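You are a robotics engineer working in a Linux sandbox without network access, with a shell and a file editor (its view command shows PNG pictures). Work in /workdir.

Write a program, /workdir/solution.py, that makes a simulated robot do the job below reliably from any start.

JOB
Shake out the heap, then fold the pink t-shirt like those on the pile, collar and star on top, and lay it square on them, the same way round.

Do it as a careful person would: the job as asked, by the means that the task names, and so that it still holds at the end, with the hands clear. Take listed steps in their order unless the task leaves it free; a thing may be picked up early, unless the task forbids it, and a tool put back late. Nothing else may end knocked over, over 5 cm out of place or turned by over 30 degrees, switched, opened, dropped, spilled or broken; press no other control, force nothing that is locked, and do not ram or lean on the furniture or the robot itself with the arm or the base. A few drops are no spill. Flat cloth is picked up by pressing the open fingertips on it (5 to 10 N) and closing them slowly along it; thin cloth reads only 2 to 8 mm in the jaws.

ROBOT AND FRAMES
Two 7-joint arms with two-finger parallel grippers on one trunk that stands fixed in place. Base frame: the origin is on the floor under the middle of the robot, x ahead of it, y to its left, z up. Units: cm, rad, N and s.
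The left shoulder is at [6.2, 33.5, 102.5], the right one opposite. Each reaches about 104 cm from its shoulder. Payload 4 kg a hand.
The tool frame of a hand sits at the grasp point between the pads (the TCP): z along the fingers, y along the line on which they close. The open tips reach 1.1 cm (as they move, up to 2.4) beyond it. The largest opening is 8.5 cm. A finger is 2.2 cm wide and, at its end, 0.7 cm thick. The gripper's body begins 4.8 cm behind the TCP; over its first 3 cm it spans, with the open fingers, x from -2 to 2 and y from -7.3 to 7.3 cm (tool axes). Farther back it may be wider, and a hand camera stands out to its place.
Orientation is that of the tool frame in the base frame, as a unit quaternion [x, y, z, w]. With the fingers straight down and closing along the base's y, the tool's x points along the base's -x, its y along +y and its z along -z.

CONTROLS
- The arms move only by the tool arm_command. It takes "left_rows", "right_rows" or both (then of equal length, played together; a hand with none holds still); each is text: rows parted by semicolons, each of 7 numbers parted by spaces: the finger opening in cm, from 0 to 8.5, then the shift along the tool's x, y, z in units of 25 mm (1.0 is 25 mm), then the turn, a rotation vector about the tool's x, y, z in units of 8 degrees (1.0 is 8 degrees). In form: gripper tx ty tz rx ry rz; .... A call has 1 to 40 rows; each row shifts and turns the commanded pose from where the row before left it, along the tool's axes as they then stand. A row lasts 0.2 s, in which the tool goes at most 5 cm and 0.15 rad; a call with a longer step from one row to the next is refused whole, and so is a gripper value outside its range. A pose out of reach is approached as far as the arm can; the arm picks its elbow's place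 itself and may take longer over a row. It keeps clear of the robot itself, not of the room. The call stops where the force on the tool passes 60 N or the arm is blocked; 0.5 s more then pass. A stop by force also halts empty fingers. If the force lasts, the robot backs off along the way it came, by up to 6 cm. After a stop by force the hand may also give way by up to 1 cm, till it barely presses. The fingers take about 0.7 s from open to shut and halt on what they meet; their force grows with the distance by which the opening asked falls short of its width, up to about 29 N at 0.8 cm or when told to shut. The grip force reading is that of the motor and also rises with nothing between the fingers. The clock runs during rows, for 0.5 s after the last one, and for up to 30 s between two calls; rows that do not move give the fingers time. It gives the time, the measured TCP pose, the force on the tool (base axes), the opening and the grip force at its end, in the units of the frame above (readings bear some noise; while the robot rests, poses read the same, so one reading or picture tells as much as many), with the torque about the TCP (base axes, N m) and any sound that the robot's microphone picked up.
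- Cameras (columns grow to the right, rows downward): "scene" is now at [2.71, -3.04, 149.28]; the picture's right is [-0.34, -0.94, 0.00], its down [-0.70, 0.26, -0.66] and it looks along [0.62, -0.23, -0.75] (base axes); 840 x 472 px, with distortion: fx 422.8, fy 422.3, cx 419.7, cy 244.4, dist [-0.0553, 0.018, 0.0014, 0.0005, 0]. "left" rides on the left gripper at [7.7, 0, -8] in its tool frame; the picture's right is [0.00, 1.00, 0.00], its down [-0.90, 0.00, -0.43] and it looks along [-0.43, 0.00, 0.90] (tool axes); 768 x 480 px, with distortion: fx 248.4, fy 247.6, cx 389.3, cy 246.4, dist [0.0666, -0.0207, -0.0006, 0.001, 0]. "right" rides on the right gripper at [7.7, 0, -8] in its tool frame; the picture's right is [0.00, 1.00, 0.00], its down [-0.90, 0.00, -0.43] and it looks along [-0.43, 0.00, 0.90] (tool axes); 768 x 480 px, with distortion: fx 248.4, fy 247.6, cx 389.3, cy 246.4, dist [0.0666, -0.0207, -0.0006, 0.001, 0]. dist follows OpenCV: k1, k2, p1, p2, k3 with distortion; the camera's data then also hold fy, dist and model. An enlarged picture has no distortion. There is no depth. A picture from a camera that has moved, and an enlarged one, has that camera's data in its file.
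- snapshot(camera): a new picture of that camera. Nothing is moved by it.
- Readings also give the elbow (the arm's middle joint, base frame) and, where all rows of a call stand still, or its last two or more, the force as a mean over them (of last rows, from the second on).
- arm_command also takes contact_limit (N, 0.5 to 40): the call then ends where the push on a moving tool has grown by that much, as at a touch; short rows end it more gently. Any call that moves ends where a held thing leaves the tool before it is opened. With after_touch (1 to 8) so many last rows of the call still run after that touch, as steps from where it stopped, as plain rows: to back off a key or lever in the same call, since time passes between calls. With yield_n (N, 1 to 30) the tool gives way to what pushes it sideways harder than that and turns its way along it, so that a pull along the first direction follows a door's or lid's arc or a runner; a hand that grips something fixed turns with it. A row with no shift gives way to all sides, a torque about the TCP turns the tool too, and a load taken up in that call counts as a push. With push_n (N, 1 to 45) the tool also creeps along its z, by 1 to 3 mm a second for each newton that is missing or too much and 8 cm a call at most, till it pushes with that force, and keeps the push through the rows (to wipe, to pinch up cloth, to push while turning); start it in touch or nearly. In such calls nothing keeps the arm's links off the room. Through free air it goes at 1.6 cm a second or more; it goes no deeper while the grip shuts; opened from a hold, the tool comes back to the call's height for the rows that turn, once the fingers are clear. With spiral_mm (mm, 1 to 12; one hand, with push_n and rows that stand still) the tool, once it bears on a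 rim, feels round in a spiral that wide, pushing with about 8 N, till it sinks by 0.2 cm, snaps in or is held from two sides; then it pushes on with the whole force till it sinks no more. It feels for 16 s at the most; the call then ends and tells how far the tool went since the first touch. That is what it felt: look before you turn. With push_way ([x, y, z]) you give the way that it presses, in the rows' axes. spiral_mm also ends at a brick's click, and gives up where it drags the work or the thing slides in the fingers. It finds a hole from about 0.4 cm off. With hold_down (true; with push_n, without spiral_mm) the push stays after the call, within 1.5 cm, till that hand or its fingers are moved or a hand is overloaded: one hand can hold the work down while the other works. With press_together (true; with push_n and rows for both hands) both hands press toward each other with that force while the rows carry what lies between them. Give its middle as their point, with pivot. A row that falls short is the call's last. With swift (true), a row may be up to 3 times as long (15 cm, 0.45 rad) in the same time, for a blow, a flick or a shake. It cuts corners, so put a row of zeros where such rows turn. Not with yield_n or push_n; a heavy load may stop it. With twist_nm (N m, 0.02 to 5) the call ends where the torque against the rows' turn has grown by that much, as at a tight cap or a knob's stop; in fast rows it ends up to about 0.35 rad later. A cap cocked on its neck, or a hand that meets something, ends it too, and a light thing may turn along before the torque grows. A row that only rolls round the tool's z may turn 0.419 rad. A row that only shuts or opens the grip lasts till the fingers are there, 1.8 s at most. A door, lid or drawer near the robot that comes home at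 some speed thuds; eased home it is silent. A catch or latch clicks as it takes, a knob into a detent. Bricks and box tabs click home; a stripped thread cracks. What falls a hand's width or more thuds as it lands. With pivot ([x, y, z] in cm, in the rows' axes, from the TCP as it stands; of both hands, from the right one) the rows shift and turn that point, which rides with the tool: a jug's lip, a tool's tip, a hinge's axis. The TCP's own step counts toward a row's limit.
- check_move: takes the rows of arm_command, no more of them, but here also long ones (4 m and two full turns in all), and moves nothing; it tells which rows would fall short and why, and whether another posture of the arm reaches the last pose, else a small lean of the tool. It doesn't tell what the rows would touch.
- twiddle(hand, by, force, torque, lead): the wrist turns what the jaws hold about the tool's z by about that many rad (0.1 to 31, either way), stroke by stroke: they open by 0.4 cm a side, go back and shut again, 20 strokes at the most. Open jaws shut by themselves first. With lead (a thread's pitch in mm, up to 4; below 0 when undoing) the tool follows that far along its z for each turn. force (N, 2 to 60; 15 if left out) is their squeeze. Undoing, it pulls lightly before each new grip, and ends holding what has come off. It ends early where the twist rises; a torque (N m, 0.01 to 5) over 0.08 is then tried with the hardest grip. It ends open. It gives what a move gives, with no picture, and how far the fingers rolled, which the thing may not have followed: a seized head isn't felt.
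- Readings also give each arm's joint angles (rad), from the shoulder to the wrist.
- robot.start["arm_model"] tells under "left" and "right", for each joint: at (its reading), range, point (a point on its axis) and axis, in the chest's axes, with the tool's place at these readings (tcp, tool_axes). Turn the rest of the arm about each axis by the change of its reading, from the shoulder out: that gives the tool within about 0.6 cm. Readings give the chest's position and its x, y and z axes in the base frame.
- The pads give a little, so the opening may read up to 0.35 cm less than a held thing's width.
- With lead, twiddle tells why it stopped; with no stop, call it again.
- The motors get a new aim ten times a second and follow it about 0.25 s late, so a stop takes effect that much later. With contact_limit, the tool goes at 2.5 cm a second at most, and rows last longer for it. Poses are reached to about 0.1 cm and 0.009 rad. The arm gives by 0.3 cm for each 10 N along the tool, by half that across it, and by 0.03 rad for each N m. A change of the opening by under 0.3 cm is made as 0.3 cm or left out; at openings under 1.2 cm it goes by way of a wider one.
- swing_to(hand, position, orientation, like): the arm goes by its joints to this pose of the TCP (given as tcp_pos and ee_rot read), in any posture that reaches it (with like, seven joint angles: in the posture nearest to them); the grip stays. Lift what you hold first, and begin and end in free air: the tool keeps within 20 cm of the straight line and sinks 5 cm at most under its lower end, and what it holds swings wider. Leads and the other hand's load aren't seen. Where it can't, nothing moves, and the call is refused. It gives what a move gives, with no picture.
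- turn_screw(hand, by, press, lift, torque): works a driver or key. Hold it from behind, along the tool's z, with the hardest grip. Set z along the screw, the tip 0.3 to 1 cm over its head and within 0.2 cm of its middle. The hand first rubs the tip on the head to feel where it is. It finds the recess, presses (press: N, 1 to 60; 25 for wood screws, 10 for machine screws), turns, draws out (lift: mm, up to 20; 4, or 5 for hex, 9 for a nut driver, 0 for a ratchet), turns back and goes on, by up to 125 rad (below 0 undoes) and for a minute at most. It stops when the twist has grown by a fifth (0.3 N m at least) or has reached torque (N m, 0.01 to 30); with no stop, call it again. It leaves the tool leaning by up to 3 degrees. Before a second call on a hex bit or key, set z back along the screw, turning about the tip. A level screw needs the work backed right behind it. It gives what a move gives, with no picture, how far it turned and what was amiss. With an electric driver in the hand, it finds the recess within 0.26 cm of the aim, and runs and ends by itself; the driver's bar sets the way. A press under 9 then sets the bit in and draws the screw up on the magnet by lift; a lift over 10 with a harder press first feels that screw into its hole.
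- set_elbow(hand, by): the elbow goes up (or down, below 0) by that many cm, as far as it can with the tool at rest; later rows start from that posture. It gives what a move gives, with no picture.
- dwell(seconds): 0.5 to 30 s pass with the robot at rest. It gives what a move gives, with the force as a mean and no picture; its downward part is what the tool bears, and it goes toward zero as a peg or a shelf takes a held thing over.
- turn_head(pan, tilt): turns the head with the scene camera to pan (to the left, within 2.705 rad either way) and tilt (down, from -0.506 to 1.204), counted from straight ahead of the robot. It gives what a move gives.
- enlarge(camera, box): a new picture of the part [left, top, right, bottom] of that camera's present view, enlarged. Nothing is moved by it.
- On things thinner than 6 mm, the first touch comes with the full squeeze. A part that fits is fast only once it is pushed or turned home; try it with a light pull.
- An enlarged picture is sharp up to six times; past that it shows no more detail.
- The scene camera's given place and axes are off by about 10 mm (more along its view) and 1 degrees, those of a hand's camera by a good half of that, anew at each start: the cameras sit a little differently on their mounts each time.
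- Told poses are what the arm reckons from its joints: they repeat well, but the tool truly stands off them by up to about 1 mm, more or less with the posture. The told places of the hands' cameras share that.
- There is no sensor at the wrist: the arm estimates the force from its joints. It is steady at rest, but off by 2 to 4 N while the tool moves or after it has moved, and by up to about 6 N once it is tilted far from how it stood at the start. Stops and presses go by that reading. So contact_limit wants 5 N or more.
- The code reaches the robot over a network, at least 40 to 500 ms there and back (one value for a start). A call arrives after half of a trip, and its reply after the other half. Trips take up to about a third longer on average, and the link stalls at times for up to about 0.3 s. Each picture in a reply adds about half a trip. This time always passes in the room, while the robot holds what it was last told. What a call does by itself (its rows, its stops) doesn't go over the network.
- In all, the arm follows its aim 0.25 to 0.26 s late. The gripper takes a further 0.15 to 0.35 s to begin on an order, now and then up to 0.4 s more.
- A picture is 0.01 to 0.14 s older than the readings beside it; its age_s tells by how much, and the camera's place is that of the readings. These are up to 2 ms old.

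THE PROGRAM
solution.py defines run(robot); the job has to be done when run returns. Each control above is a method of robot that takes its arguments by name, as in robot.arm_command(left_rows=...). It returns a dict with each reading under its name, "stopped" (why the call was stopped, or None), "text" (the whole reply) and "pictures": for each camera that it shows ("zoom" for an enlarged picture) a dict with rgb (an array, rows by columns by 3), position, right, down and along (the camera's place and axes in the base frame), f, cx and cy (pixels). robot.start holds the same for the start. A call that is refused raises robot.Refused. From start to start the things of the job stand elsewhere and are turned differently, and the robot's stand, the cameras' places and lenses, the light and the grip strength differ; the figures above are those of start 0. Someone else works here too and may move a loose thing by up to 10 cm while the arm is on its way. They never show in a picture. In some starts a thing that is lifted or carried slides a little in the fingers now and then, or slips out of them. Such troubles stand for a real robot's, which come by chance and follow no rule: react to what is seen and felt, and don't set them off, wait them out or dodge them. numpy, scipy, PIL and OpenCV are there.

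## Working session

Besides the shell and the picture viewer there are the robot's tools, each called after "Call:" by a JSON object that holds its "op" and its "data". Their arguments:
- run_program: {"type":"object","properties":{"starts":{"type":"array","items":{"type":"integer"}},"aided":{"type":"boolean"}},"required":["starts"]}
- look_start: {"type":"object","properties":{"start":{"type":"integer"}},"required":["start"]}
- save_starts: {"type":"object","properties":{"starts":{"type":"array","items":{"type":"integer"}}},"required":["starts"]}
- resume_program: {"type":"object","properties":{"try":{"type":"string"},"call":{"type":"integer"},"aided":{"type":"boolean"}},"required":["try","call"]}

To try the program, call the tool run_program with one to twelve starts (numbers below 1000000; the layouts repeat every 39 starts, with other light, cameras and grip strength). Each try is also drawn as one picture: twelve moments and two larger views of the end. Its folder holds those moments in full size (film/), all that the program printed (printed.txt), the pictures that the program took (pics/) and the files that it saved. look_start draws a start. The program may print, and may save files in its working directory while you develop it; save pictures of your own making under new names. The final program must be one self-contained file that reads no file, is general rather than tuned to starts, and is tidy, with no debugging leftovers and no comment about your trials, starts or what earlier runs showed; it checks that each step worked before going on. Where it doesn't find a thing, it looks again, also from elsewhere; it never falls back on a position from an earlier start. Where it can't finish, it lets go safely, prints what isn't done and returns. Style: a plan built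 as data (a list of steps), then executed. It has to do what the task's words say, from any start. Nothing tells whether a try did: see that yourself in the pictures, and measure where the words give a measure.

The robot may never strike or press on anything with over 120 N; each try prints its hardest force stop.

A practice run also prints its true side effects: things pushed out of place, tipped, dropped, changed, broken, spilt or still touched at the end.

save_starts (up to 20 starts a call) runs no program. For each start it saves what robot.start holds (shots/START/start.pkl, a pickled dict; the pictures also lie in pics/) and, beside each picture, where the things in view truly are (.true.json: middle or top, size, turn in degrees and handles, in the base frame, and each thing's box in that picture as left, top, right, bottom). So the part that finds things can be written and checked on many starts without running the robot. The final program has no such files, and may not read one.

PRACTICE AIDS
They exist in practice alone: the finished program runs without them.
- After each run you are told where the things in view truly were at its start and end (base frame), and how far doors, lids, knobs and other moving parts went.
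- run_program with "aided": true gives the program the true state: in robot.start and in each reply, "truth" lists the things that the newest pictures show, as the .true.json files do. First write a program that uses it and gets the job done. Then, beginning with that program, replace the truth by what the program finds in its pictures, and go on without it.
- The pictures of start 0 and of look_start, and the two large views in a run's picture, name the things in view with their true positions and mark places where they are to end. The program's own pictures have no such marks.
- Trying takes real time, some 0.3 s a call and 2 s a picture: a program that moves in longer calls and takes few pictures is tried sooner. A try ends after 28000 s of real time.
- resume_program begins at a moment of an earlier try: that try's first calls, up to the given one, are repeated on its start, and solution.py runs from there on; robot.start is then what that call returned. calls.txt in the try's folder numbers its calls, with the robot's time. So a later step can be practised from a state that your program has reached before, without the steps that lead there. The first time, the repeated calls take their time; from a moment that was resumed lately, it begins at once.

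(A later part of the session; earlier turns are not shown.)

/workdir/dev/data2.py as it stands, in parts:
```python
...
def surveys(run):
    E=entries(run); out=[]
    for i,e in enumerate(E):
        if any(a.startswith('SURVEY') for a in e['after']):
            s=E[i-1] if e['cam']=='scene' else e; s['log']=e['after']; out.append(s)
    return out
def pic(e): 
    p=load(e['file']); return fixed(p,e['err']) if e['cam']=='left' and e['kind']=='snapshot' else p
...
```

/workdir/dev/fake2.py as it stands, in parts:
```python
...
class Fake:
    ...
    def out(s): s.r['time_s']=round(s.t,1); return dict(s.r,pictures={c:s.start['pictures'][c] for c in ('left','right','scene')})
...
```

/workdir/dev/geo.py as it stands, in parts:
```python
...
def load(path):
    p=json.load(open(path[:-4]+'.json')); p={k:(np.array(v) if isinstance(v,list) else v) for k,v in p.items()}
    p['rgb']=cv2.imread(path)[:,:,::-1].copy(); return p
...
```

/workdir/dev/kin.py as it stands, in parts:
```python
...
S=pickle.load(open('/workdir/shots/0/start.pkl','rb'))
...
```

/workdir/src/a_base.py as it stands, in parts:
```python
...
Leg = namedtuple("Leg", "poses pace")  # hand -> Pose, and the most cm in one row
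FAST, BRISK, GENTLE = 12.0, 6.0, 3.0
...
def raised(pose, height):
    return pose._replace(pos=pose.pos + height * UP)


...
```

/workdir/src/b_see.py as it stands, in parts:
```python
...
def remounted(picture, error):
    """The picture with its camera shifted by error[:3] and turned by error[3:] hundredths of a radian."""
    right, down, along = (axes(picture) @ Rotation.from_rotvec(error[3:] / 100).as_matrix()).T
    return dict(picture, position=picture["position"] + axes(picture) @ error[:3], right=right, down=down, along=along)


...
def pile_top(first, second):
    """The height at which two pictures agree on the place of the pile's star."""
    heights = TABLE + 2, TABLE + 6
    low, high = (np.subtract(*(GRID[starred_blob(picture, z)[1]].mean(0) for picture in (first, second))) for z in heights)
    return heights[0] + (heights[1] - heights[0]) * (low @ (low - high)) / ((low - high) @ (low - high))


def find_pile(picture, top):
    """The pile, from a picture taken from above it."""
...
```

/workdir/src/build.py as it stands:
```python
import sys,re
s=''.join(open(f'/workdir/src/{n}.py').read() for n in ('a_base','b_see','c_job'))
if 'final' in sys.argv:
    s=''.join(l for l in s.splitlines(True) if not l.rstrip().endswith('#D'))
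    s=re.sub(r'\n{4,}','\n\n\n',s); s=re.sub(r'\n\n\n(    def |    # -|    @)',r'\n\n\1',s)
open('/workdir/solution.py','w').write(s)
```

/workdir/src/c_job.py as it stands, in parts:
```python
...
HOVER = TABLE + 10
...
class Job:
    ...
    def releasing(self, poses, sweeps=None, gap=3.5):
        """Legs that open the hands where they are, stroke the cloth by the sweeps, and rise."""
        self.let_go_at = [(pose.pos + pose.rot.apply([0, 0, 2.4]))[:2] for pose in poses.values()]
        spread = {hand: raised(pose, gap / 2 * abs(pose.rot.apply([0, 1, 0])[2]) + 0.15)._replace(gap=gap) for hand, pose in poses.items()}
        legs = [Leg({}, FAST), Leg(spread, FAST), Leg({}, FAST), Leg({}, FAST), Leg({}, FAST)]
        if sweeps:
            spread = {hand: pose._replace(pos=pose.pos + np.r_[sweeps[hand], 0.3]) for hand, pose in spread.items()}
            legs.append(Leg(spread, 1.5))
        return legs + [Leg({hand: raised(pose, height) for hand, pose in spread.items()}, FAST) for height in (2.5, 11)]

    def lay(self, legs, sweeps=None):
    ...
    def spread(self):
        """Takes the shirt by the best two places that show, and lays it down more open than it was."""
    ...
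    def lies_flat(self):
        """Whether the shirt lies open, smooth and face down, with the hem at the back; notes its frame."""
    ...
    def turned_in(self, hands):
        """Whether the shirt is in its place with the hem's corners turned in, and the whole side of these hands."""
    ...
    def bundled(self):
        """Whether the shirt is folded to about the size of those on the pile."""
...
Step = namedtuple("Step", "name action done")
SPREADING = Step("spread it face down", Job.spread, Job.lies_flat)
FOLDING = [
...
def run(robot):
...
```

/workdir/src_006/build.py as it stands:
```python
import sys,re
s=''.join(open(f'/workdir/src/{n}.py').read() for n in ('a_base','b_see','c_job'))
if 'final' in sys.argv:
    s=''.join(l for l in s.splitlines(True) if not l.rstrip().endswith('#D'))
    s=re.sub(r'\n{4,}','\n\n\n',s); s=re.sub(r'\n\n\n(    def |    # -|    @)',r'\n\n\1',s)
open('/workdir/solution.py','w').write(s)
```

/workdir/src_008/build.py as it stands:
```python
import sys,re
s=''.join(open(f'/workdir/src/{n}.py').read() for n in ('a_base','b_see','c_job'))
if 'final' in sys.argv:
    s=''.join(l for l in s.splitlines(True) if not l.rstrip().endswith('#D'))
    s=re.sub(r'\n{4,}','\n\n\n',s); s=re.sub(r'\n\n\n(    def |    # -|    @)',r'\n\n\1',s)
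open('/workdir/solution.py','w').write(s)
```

View /workdir/view/a.png

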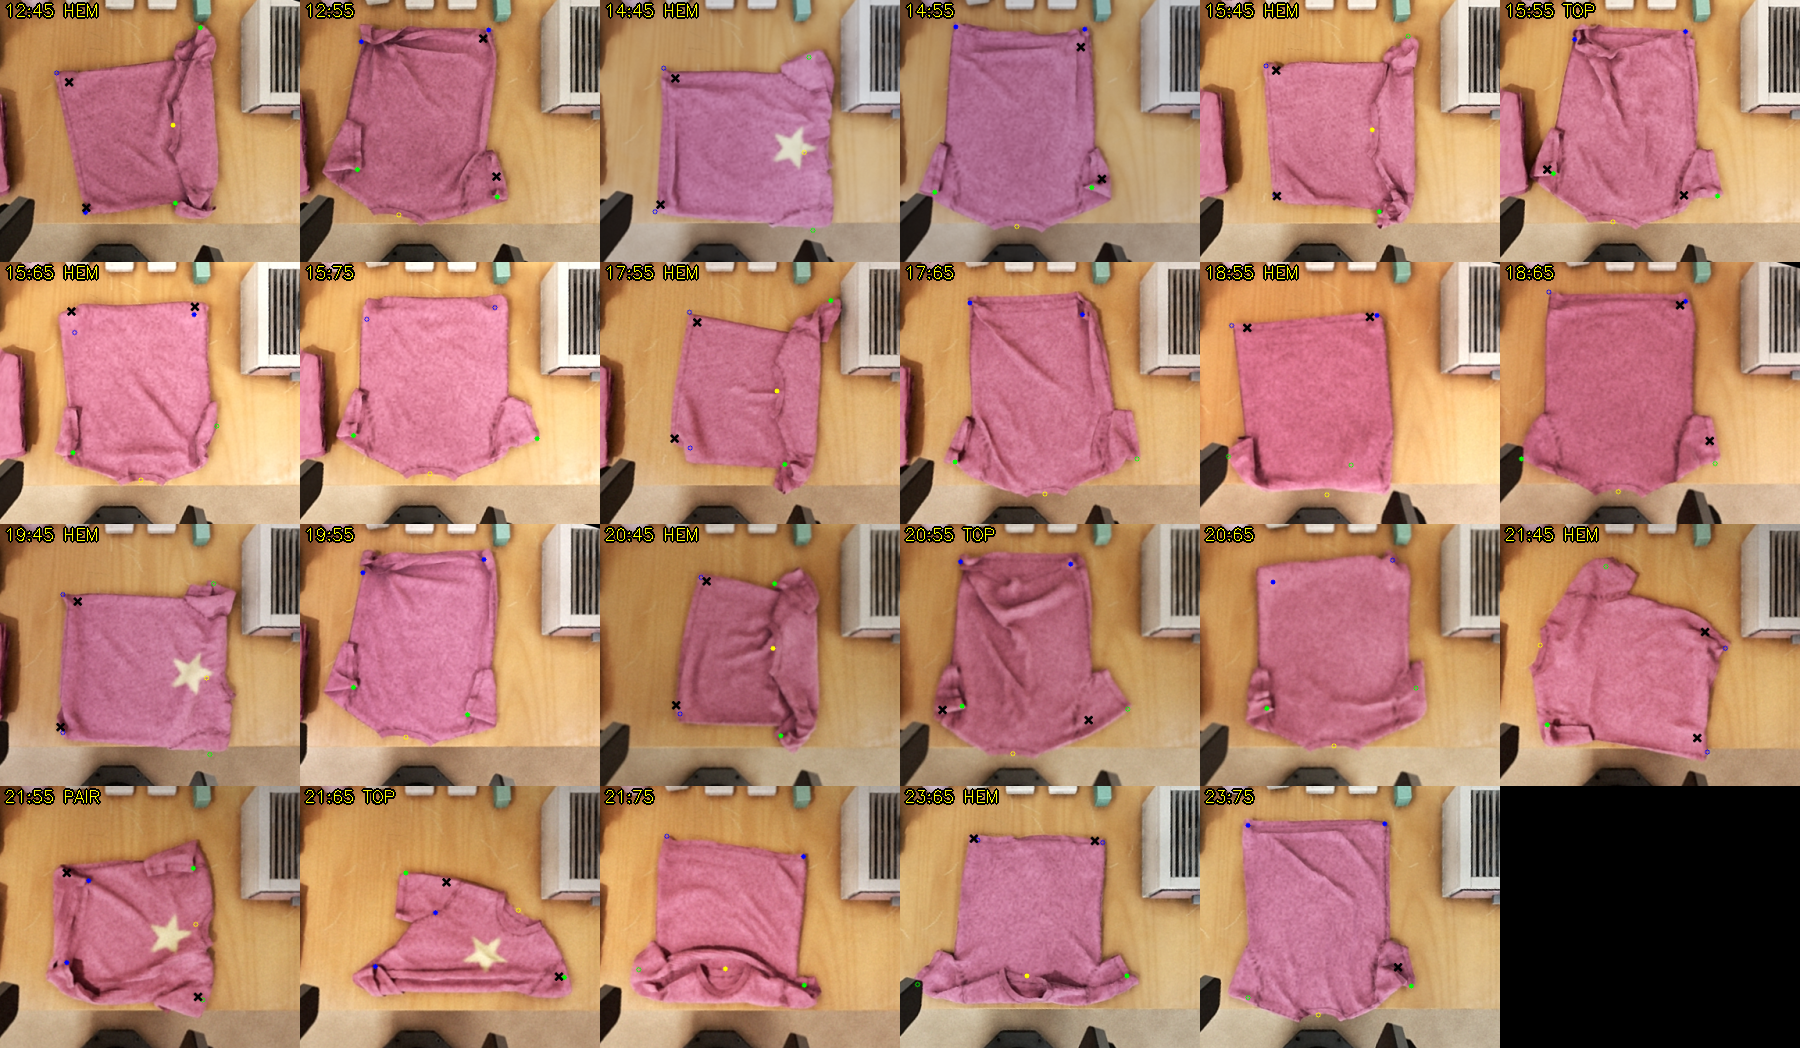

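```bash
cd /workdir/dev; cat > t8.py <<'E'
import glob,sys,os,numpy as np
sys.path.insert(0,'/workdir'); import solution as S
from geo import load
import fake2
S.log=lambda *a:print('     ',*[np.round(v,2).tolist() if isinstance(v,(np.ndarray,float,np.floating)) else v for v in a])
er=np.array([-0.4,0.2,0.05,0.1,0.04,-1.35])
P={os.path.basename(f)[:3]:S.remounted(load(f),er) for f in sorted(glob.glob('/workdir/runs/008_start14/pics/*_left.png'))}
for k,p in P.items(): print(k,np.round(p['position']),end='; ')
print()
J=S.Job(fake2.Fake(14)); J.pile=S.find_pile(P['087'],S.pile_top(P['084'],P['087']))
first=True
for k,p in P.items():
    if abs(p['position'][2]-127)<4 and abs(p['position'][1]+5)<3 and int(k)>92:
        J.seen=p; print(k)
        if first: print('flat',J.lies_flat()); first=False; continue
        print(' corners',J.turned_in([]),'\n right',J.turned_in(['right']),'\n both',J.turned_in(S.HANDS),'\n bundled',J.bundled())
E
python t8.py
```

```text
076 [ 61.  -4. 127.]; 081 [ 58.  15. 117.]; 084 [ 61.  18. 119.]; 087 [ 61.  36. 119.]; 091 [ 61.  -2. 120.]; 094 [ 61.  -4. 127.]; 097 [92. 10. 91.]; 102 [ 61.  -4. 127.]; 113 [68. 15. 88.]; 116 [67. -3. 91.]; 118 [67. -4. 91.]; 122 [ 61.  -4. 127.]; 126 [89.  2. 91.]; 136 [50.  8. 90.]; 139 [ 61.  -5. 127.]; 143 [ 69.  32. 118.]; 145 [68. 13. 85.]; 151 [ 60.  13. 111.]; 155 [ 72.  49. 108.]; 163 [57. 48. 90.]; 167 [ 69.  32. 118.]; 170 [ 55.   5. 114.]; 
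      pile [66.66, 32.03] 3.55 22.0 18.6 80.51 star [-2.39, 0.03] 42.44
094
      FLAT? 0.58 neck 0.32 off [-0.81, -0.38] -1.93 long 43.17 top 0.42 sleeves -19.83 21.2 narrowest 29.9
flat True
102
      EDGES left [5.9, 10.0, 11.2, 9.5, 7.8, 5.2, 3.6, 2.4, 1.8, 1.4, 0.7, 0.1] 43.4 [1.0, 1.2]
      EDGES right [5.7, 10.1, 10.3, 9.2, 7.1, 5.0, 4.1, 2.5, 1.6, 1.3, 0.4, -0.3] 43.4 [1.0, 1.2]
      EDGES left [5.9, 10.0, 11.2, 9.5, 7.8, 5.2, 3.6, 2.4, 1.8, 1.4, 0.7, 0.1] 43.4 [1.0, 1.2]
      EDGES right [5.7, 10.1, 10.3, 9.2, 7.1, 5.0, 4.1, 2.5, 1.6, 1.3, 0.4, -0.3] 43.4 [1.0, 1.2]
      EDGES left [5.9, 10.0, 11.2, 9.5, 7.8, 5.2, 3.6, 2.4, 1.8, 1.4, 0.7, 0.1] 43.4 [1.0, 1.2]
      EDGES right [5.7, 10.1, 10.3, 9.2, 7.1, 5.0, 4.1, 2.5, 1.6, 1.3, 0.4, -0.3] 43.4 [1.0, 1.2]
      BUNDLE [21.99, -0.31] -7.14 17.7 8.3 0.95 42.4
 corners True 
 right False 
 both False 
 bundled False
122
      EDGES left [0.9, 1.0, 1.1, 1.2, 1.1, 0.9, 1.1, 1.2, 1.3, 1.1, 0.7, 0.1] 43.4 [0.8, 1.2]
      EDGES right [1.0, 1.1, 1.3, 1.2, 1.3, 1.2, 1.1, 1.0, 0.9, 0.8, 0.2, -0.4] 43.4 [0.8, 1.2]
      EDGES left [0.9, 1.0, 1.1, 1.2, 1.1, 0.9, 1.1, 1.2, 1.3, 1.1, 0.7, 0.1] 43.4 [0.8, 1.2]
      EDGES right [1.0, 1.1, 1.3, 1.2, 1.3, 1.2, 1.1, 1.0, 0.9, 0.8, 0.2, -0.4] 43.4 [0.8, 1.2]
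      EDGES left [0.9, 1.0, 1.1, 1.2, 1.1, 0.9, 1.1, 1.2, 1.3, 1.1, 0.7, 0.1] 43.4 [0.8, 1.2]
      EDGES right [1.0, 1.1, 1.3, 1.2, 1.3, 1.2, 1.1, 1.0, 0.9, 0.8, 0.2, -0.4] 43.4 [0.8, 1.2]
      BUNDLE [22.06, -0.13] -0.86 18.7 0.3 0.96 42.4
 corners False 
 right False 
 both True 
 bundled False
139
      EDGES left [0.9, 1.0, 1.0, 1.1, 1.4, 1.6, 1.7, 1.7, 1.8, 1.6, 1.1, 0.9] 23.9 [1.0, 1.2]
      EDGES right [1.0, 1.2, 1.1, 1.4, 1.3, 1.5, 1.7, 1.7, 1.9, 1.8, 1.8, 1.5] 23.9 [1.0, 1.2]
      EDGES left [0.9, 1.0, 1.0, 1.1, 1.4, 1.6, 1.7, 1.7, 1.8, 1.6, 1.1, 0.9] 23.9 [1.0, 1.2]
      EDGES right [1.0, 1.2, 1.1, 1.4, 1.3, 1.5, 1.7, 1.7, 1.9, 1.8, 1.8, 1.5] 23.9 [1.0, 1.2]
      EDGES left [0.9, 1.0, 1.0, 1.1, 1.4, 1.6, 1.7, 1.7, 1.8, 1.6, 1.1, 0.9] 23.9 [1.0, 1.2]
      EDGES right [1.0, 1.2, 1.1, 1.4, 1.3, 1.5, 1.7, 1.7, 1.9, 1.8, 1.8, 1.5] 23.9 [1.0, 1.2]
      BUNDLE [12.55, -0.18] -1.46 -0.8 0.7 0.98 23.4
 corners False 
 right False 
 both False 
 bundled True
```

```bash
cd /workdir/dev; cat > t7.py <<'E'
from fake2 import *
import data2, random
E=data2.surveys('/workdir/runs/006_start14')+data2.surveys('/workdir/runs/006_start18'); Sv=[data2.pic(e) for e in E]
er=np.array([-0.4,0.2,0.05,0.1,0.04,-1.35]); ld=lambda n:S.remounted(data2.load(f'/workdir/runs/008_start14/pics/{n}_left.png'),er)
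good=[ld(n) for n in ('094','102','122','139')]
class F(Fake):
    def snapshot(s,camera):
        r=s.out()
        if camera=='left': r['pictures']['left']=s.pics.pop(0) if s.pics else random.choice(Sv+good*3)
        return r
    def arm_command(s,**k):
        held=[h for h in S.HANDS if s.r[h+'_finger_gap']==.3]
        if held and random.random()<.1:
            for a in list(k):
                if 'rows' in a: n=k[a].count(';')+1
            n=random.randint(1,n); k={a:(';'.join(v.split(';')[:n]) if 'rows' in a else v) for a,v in k.items()}
            r=Fake.arm_command(s,**k); h=random.choice(held)
            if s.r[h+'_finger_gap']==.3: s.r[h+'_finger_gap']=0.
            return dict(s.out(),stopped='slip')
        return Fake.arm_command(s,**k)
S.mount_error=lambda p:np.zeros(6); S.TIME_ALLOWED=500
S.log=lambda *a: print(*a) if a[0] in('TROUBLE','STEP','TROUBLE back to spreading from') else None
for i in range(int(sys.argv[1]),int(sys.argv[2])):
    random.seed(i); R=F(14); R.pics=[ld(n) for n in ('076','081','084','087','091')]+Sv[:1]; S.run(R); print('end',R.t)
E
(timeout 500 python t7.py 0 2 > /tmp/a.txt 2>&1 &  timeout 500 python t7.py 2 4 > /tmp/b.txt 2>&1; wait); cat /tmp/a.txt /tmp/b.txt | grep -v "room 0.5 left 4\|^Setback" | cut -c1-150 | awk '{printf "%s | ", $0} END {print ""}' | sed 's/spread it face down/sp/g; s/\.[0-9]\{5,\}//g' | cut -c1-9000
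```

```text
STEP find the pile and the heap 0.0 | STEP shake out the heap 11.4 | STEP shake out the heap 23.7 | TROUBLE an arm stopped on its way, or the cloth slipped |    !!!  IK 8.2 right 6 [61.0, -9.0, 141.0] [0.41, 0.6, -0.1, 0.06, 0.08, 1.96, 0.02] | STEP shake out the heap 33.2 | STEP sp 45.7 | STEP turn the hem's corners in 64.2 | TROUBLE back to spreading from turn the hem's corners in | STEP sp 76.4 | STEP sp 92.5 | TROUBLE an arm stopped on its way, or the cloth slipped |    !!!  IK 8.1 right 6 [61.0, -9.0, 141.0] [0.41, 0.59, 0.03, 0.06, -0.04, 1.96, 0.02] | STEP sp 102.2 | STEP sp 119.9 | TROUBLE an arm stopped on its way, or the cloth slipped | TROUBLE an arm stopped on its way, or the cloth slipped |    !!!  IK 8.2 right 6 [61.0, -9.0, 141.0] [0.41, 0.59, -0.02, 0.06, -0.0, 1.96, 0.02] | STEP sp 134.3 | STEP sp 146.8 | STEP sp 159.5 | STEP sp 175.4 | TROUBLE an arm stopped on its way, or the cloth slipped | STEP sp 188.4 | STEP sp 206.5 | STEP sp 219.0 | STEP sp 234.9 | TROUBLE an arm stopped on its way, or the cloth slipped | TROUBLE an arm stopped on its way, or the cloth slipped |    !!!  IK 10.1 left 6 [61.0, -7.0, 141.0] [0.7, 0.67, 0.2, 0.06, -0.05, 1.79, -0.19] | STEP turn the hem's corners in 245.9 | TROUBLE back to spreading from turn the hem's corners in | STEP sp 258.1 | STEP sp 276.2 | STEP sp 291.7 | STEP sp 309.8 | TROUBLE an arm stopped on its way, or the cloth slipped | STEP sp 323.6 | TROUBLE an arm stopped on its way, or the cloth slipped | STEP sp 335.8 | TROUBLE an arm stopped on its way, or the cloth slipped | STEP sp 354.8 | TROUBLE an arm stopped on its way, or the cloth slipped | STEP sp 368.0 | STEP sp 380.5 | STEP sp 396.0 | STEP sp 413.7 | STEP sp 426.2 | TROUBLE an arm stopped on its way, or the cloth slipped | STEP turn the hem's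 corners in 439.8 | TROUBLE an arm stopped on its way, or the cloth slipped | TROUBLE back to spreading from turn the hem's corners in | STEP sp 448.7 | STEP sp 464.8 | TROUBLE an arm stopped on its way, or the cloth slipped | STEP sp 478.8 | STEP sp 491.3 | Not done: sp; turn the hem's corners in; fold the right side in; fold the left side in; fold the hem to the collar; lay it on the pil | end 505 | STEP find the pile and the heap 0.0 | STEP shake out the heap 11.4 | STEP shake out the heap 23.7 | TROUBLE an arm stopped on its way, or the cloth slipped |    !!!  IK 7.1 right 6 [58.0, 16.0, 105.0] [0.7, 1.13, -0.11, 0.06, -0.03, 1.9, -2.35] | STEP shake out the heap 32.0 | STEP sp 44.5 | TROUBLE an arm stopped on its way, or the cloth slipped | STEP turn the hem's corners in 51.4 | TROUBLE an arm stopped on its way, or the cloth slipped | TROUBLE back to spreading from turn the hem's corners in | STEP sp 63.5 | STEP sp 75.8 | TROUBLE an arm stopped on its way, or the cloth slipped | STEP turn the hem's corners in 83.5 | TROUBLE back to spreading from turn the hem's corners in | STEP sp 95.7 | TROUBLE an arm stopped on its way, or the cloth slipped | STEP sp 109.3 | STEP sp 125.4 | STEP sp 143.5 | STEP sp 156.0 |    !!!  room 0.1 right 7 [75.0, -27.0, 79.0] [0.05, 1.2, -0.12, 0.62, 0.11, 1.32, 1.54] | STEP sp 171.9 | STEP turn the hem's corners in 187.4 | TROUBLE back to spreading from turn the hem's corners in | STEP sp 199.6 | STEP sp 216.3 | TROUBLE an arm stopped on its way, or the cloth slipped | STEP turn the hem's corners in 234.3 | TROUBLE back to spreading from turn the hem's corners in | STEP sp 246.5 | STEP sp 258.8 | STEP turn the hem's corners in 271.3 | STEP turn the hem's corners in 283.5 | STEP turn the hem's corners in 295.7 | TROUBLE back to spreading from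 turn the hem's corners in | STEP sp 307.9 | STEP sp 320.2 | STEP sp 336.3 | TROUBLE an arm stopped on its way, or the cloth slipped |    !!!  IK 8.2 right 6 [61.0, -9.0, 141.0] [0.41, 0.59, -0.01, 0.06, -0.0, 1.96, 0.02] | STEP turn the hem's corners in 346.0 | TROUBLE back to spreading from turn the hem's corners in | STEP sp 358.2 | STEP sp 376.3 | TROUBLE an arm stopped on its way, or the cloth slipped | TROUBLE an arm stopped on its way, or the cloth slipped | STEP sp 395.6 | TROUBLE an arm stopped on its way, or the cloth slipped | TROUBLE an arm stopped on its way, or the cloth slipped | TROUBLE an arm stopped on its way, or the cloth slipped |    !!!  IK 9.4 left 6 [61.0, -3.0, 139.0] [0.63, 0.66, 0.17, 0.06, -0.05, 1.86, -0.17] | STEP sp 409.7 | STEP sp 426.6 | STEP sp 442.7 | STEP sp 460.8 | STEP sp 476.3 | STEP sp 488.8 | TROUBLE an arm stopped on its way, or the cloth slipped | STEP sp 497.1 | STEP turn the hem's corners in 509.4 | TROUBLE back to spreading from turn the hem's corners in | Not done: sp; turn the hem's corners in; fold the right side in; fold the left side in; fold the hem to the collar; lay it on the pil | end 523 | STEP find the pile and the heap 0.0 | STEP shake out the heap 11.4 | STEP shake out the heap 23.7 | TROUBLE an arm stopped on its way, or the cloth slipped |    !!!  IK 8.1 right 6 [61.0, -9.0, 141.0] [0.41, 0.59, 0.04, 0.06, -0.06, 1.96, 0.02] | STEP shake out the heap 32.6 | STEP sp 45.1 | STEP sp 60.0 | STEP sp 72.5 | STEP sp 88.0 |    !!!  room 0.1 right 7 [75.0, -27.0, 79.0] [0.04, 1.2, -0.17, 0.62, 0.17, 1.32, 1.52] | STEP sp 103.9 | TROUBLE an arm stopped on its way, or the cloth slipped |    !!!  IK 8.2 right 6 [61.0, -9.0, 141.0] [0.41, 0.59, -0.02, 0.06, 0.0, 1.96, 0.02] | STEP turn the hem's corners in 112.6 | STEP turn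 the hem's corners in 124.8 | TROUBLE back to spreading from turn the hem's corners in | STEP sp 137.0 | STEP sp 155.1 | STEP turn the hem's corners in 173.2 | STEP turn the hem's corners in 185.4 | TROUBLE back to spreading from turn the hem's corners in | STEP sp 197.6 | STEP sp 213.7 | STEP sp 231.4 | STEP sp 244.1 | STEP sp 262.2 | STEP sp 278.9 | STEP sp 297.0 | STEP sp 309.5 |    !!!  room 0.1 right 7 [75.0, -27.0, 79.0] [0.05, 1.2, -0.12, 0.62, 0.11, 1.32, 1.54] | TROUBLE an arm stopped on its way, or the cloth slipped | TROUBLE an arm stopped on its way, or the cloth slipped |    !!!  IK 8.2 right 6 [61.0, -9.0, 141.0] [0.41, 0.59, 0.02, 0.06, -0.04, 1.96, 0.02] | STEP sp 320.5 | STEP sp 337.4 | STEP sp 349.9 | TROUBLE an arm stopped on its way, or the cloth slipped | TROUBLE an arm stopped on its way, or the cloth slipped |    !!!  IK 10.3 right 6 [61.0, 11.0, 136.0] [0.75, 0.74, 0.15, 0.06, 0.04, 1.8, -0.22] | STEP sp 368.2 | TROUBLE an arm stopped on its way, or the cloth slipped | STEP sp 375.5 | STEP turn the hem's corners in 392.4 | TROUBLE an arm stopped on its way, or the cloth slipped | TROUBLE back to spreading from turn the hem's corners in | STEP sp 403.1 | STEP sp 419.8 |    !!!  room 0.1 right 7 [75.0, -27.0, 79.0] [0.05, 1.2, -0.12, 0.62, 0.11, 1.32, 1.54] | TROUBLE an arm stopped on its way, or the cloth slipped | STEP sp 434.4 | STEP sp 446.9 | TROUBLE an arm stopped on its way, or the cloth slipped |    !!!  IK 8.2 right 6 [61.0, -9.0, 141.0] [0.41, 0.59, 0.02, 0.06, -0.04, 1.96, 0.02] | STEP sp 456.8 | TROUBLE an arm stopped on its way, or the cloth slipped | STEP sp 470.4 | STEP sp 482.9 | STEP sp 495.4 | Not done: sp; turn the hem's corners in; fold the right side in; fold the left side in; fold the hem to the collar; lay it on the pil | end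 514 | STEP find the pile and the heap 0.0 | STEP shake out the heap 11.4 | STEP shake out the heap 23.7 | STEP sp 36.4 | STEP sp 54.5 | STEP turn the hem's corners in 72.6 | TROUBLE back to spreading from turn the hem's corners in | STEP sp 84.8 | STEP sp 97.1 | TROUBLE an arm stopped on its way, or the cloth slipped | STEP sp 110.5 | TROUBLE an arm stopped on its way, or the cloth slipped | STEP turn the hem's corners in 123.3 | TROUBLE back to spreading from turn the hem's corners in | STEP sp 135.5 | STEP sp 153.2 | TROUBLE an arm stopped on its way, or the cloth slipped | STEP turn the hem's corners in 168.0 | TROUBLE back to spreading from turn the hem's corners in | STEP sp 180.2 | STEP sp 197.9 | STEP sp 210.6 | STEP sp 223.1 | STEP sp 238.6 | STEP sp 256.7 | TROUBLE an arm stopped on its way, or the cloth slipped | TROUBLE an arm stopped on its way, or the cloth slipped |    !!!  IK 9.5 left 6 [63.0, 9.0, 137.0] [0.43, 0.67, 0.15, 0.06, -0.07, 2.01, -0.12] | STEP turn the hem's corners in 266.1 | STEP turn the hem's corners in 278.3 | TROUBLE back to spreading from turn the hem's corners in | STEP sp 290.5 | STEP sp 306.8 | STEP sp 320.9 | STEP sp 339.0 |    !!!  room 0.1 right 7 [75.0, -27.0, 79.0] [0.05, 1.2, -0.13, 0.62, 0.13, 1.32, 1.54] | STEP sp 354.9 | STEP sp 367.2 | STEP sp 379.7 | STEP sp 395.2 | TROUBLE an arm stopped on its way, or the cloth slipped | TROUBLE an arm stopped on its way, or the cloth slipped |    !!!  IK 10.1 left 6 [61.0, -7.0, 141.0] [0.7, 0.67, 0.21, 0.06, -0.06, 1.79, -0.19] | STEP sp 412.4 | STEP sp 429.1 | STEP sp 444.2 | STEP sp 461.9 | STEP sp 478.0 | STEP turn the hem's corners in 490.3 | STEP turn the hem's corners in 502.5 | TROUBLE back to spreading from turn the hem's corners in | Not done: sp; turn the hem's corners in; fold
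```

```bash
cd /workdir; python - <<'E'
s=open('src/c_job.py').read()
a="""        return legs + [Leg({hand: raised(pose, height) for hand, pose in spread.items()}, FAST) for height in (2.5, 11)]
"""
b="""        low = {hand: pose for hand, pose in spread.items() if pose.pos[2] < HOVER + 15}
        return legs + [Leg({hand: raised(pose, height) for hand, pose in low.items()}, FAST) for height in (2.5, 11)]
"""
assert a in s; open('src/c_job.py','w').write(s.replace(a,b))
E
python src/build.py; python -c "import solution"; cp -r src src_009
```

```text
(no output)
```

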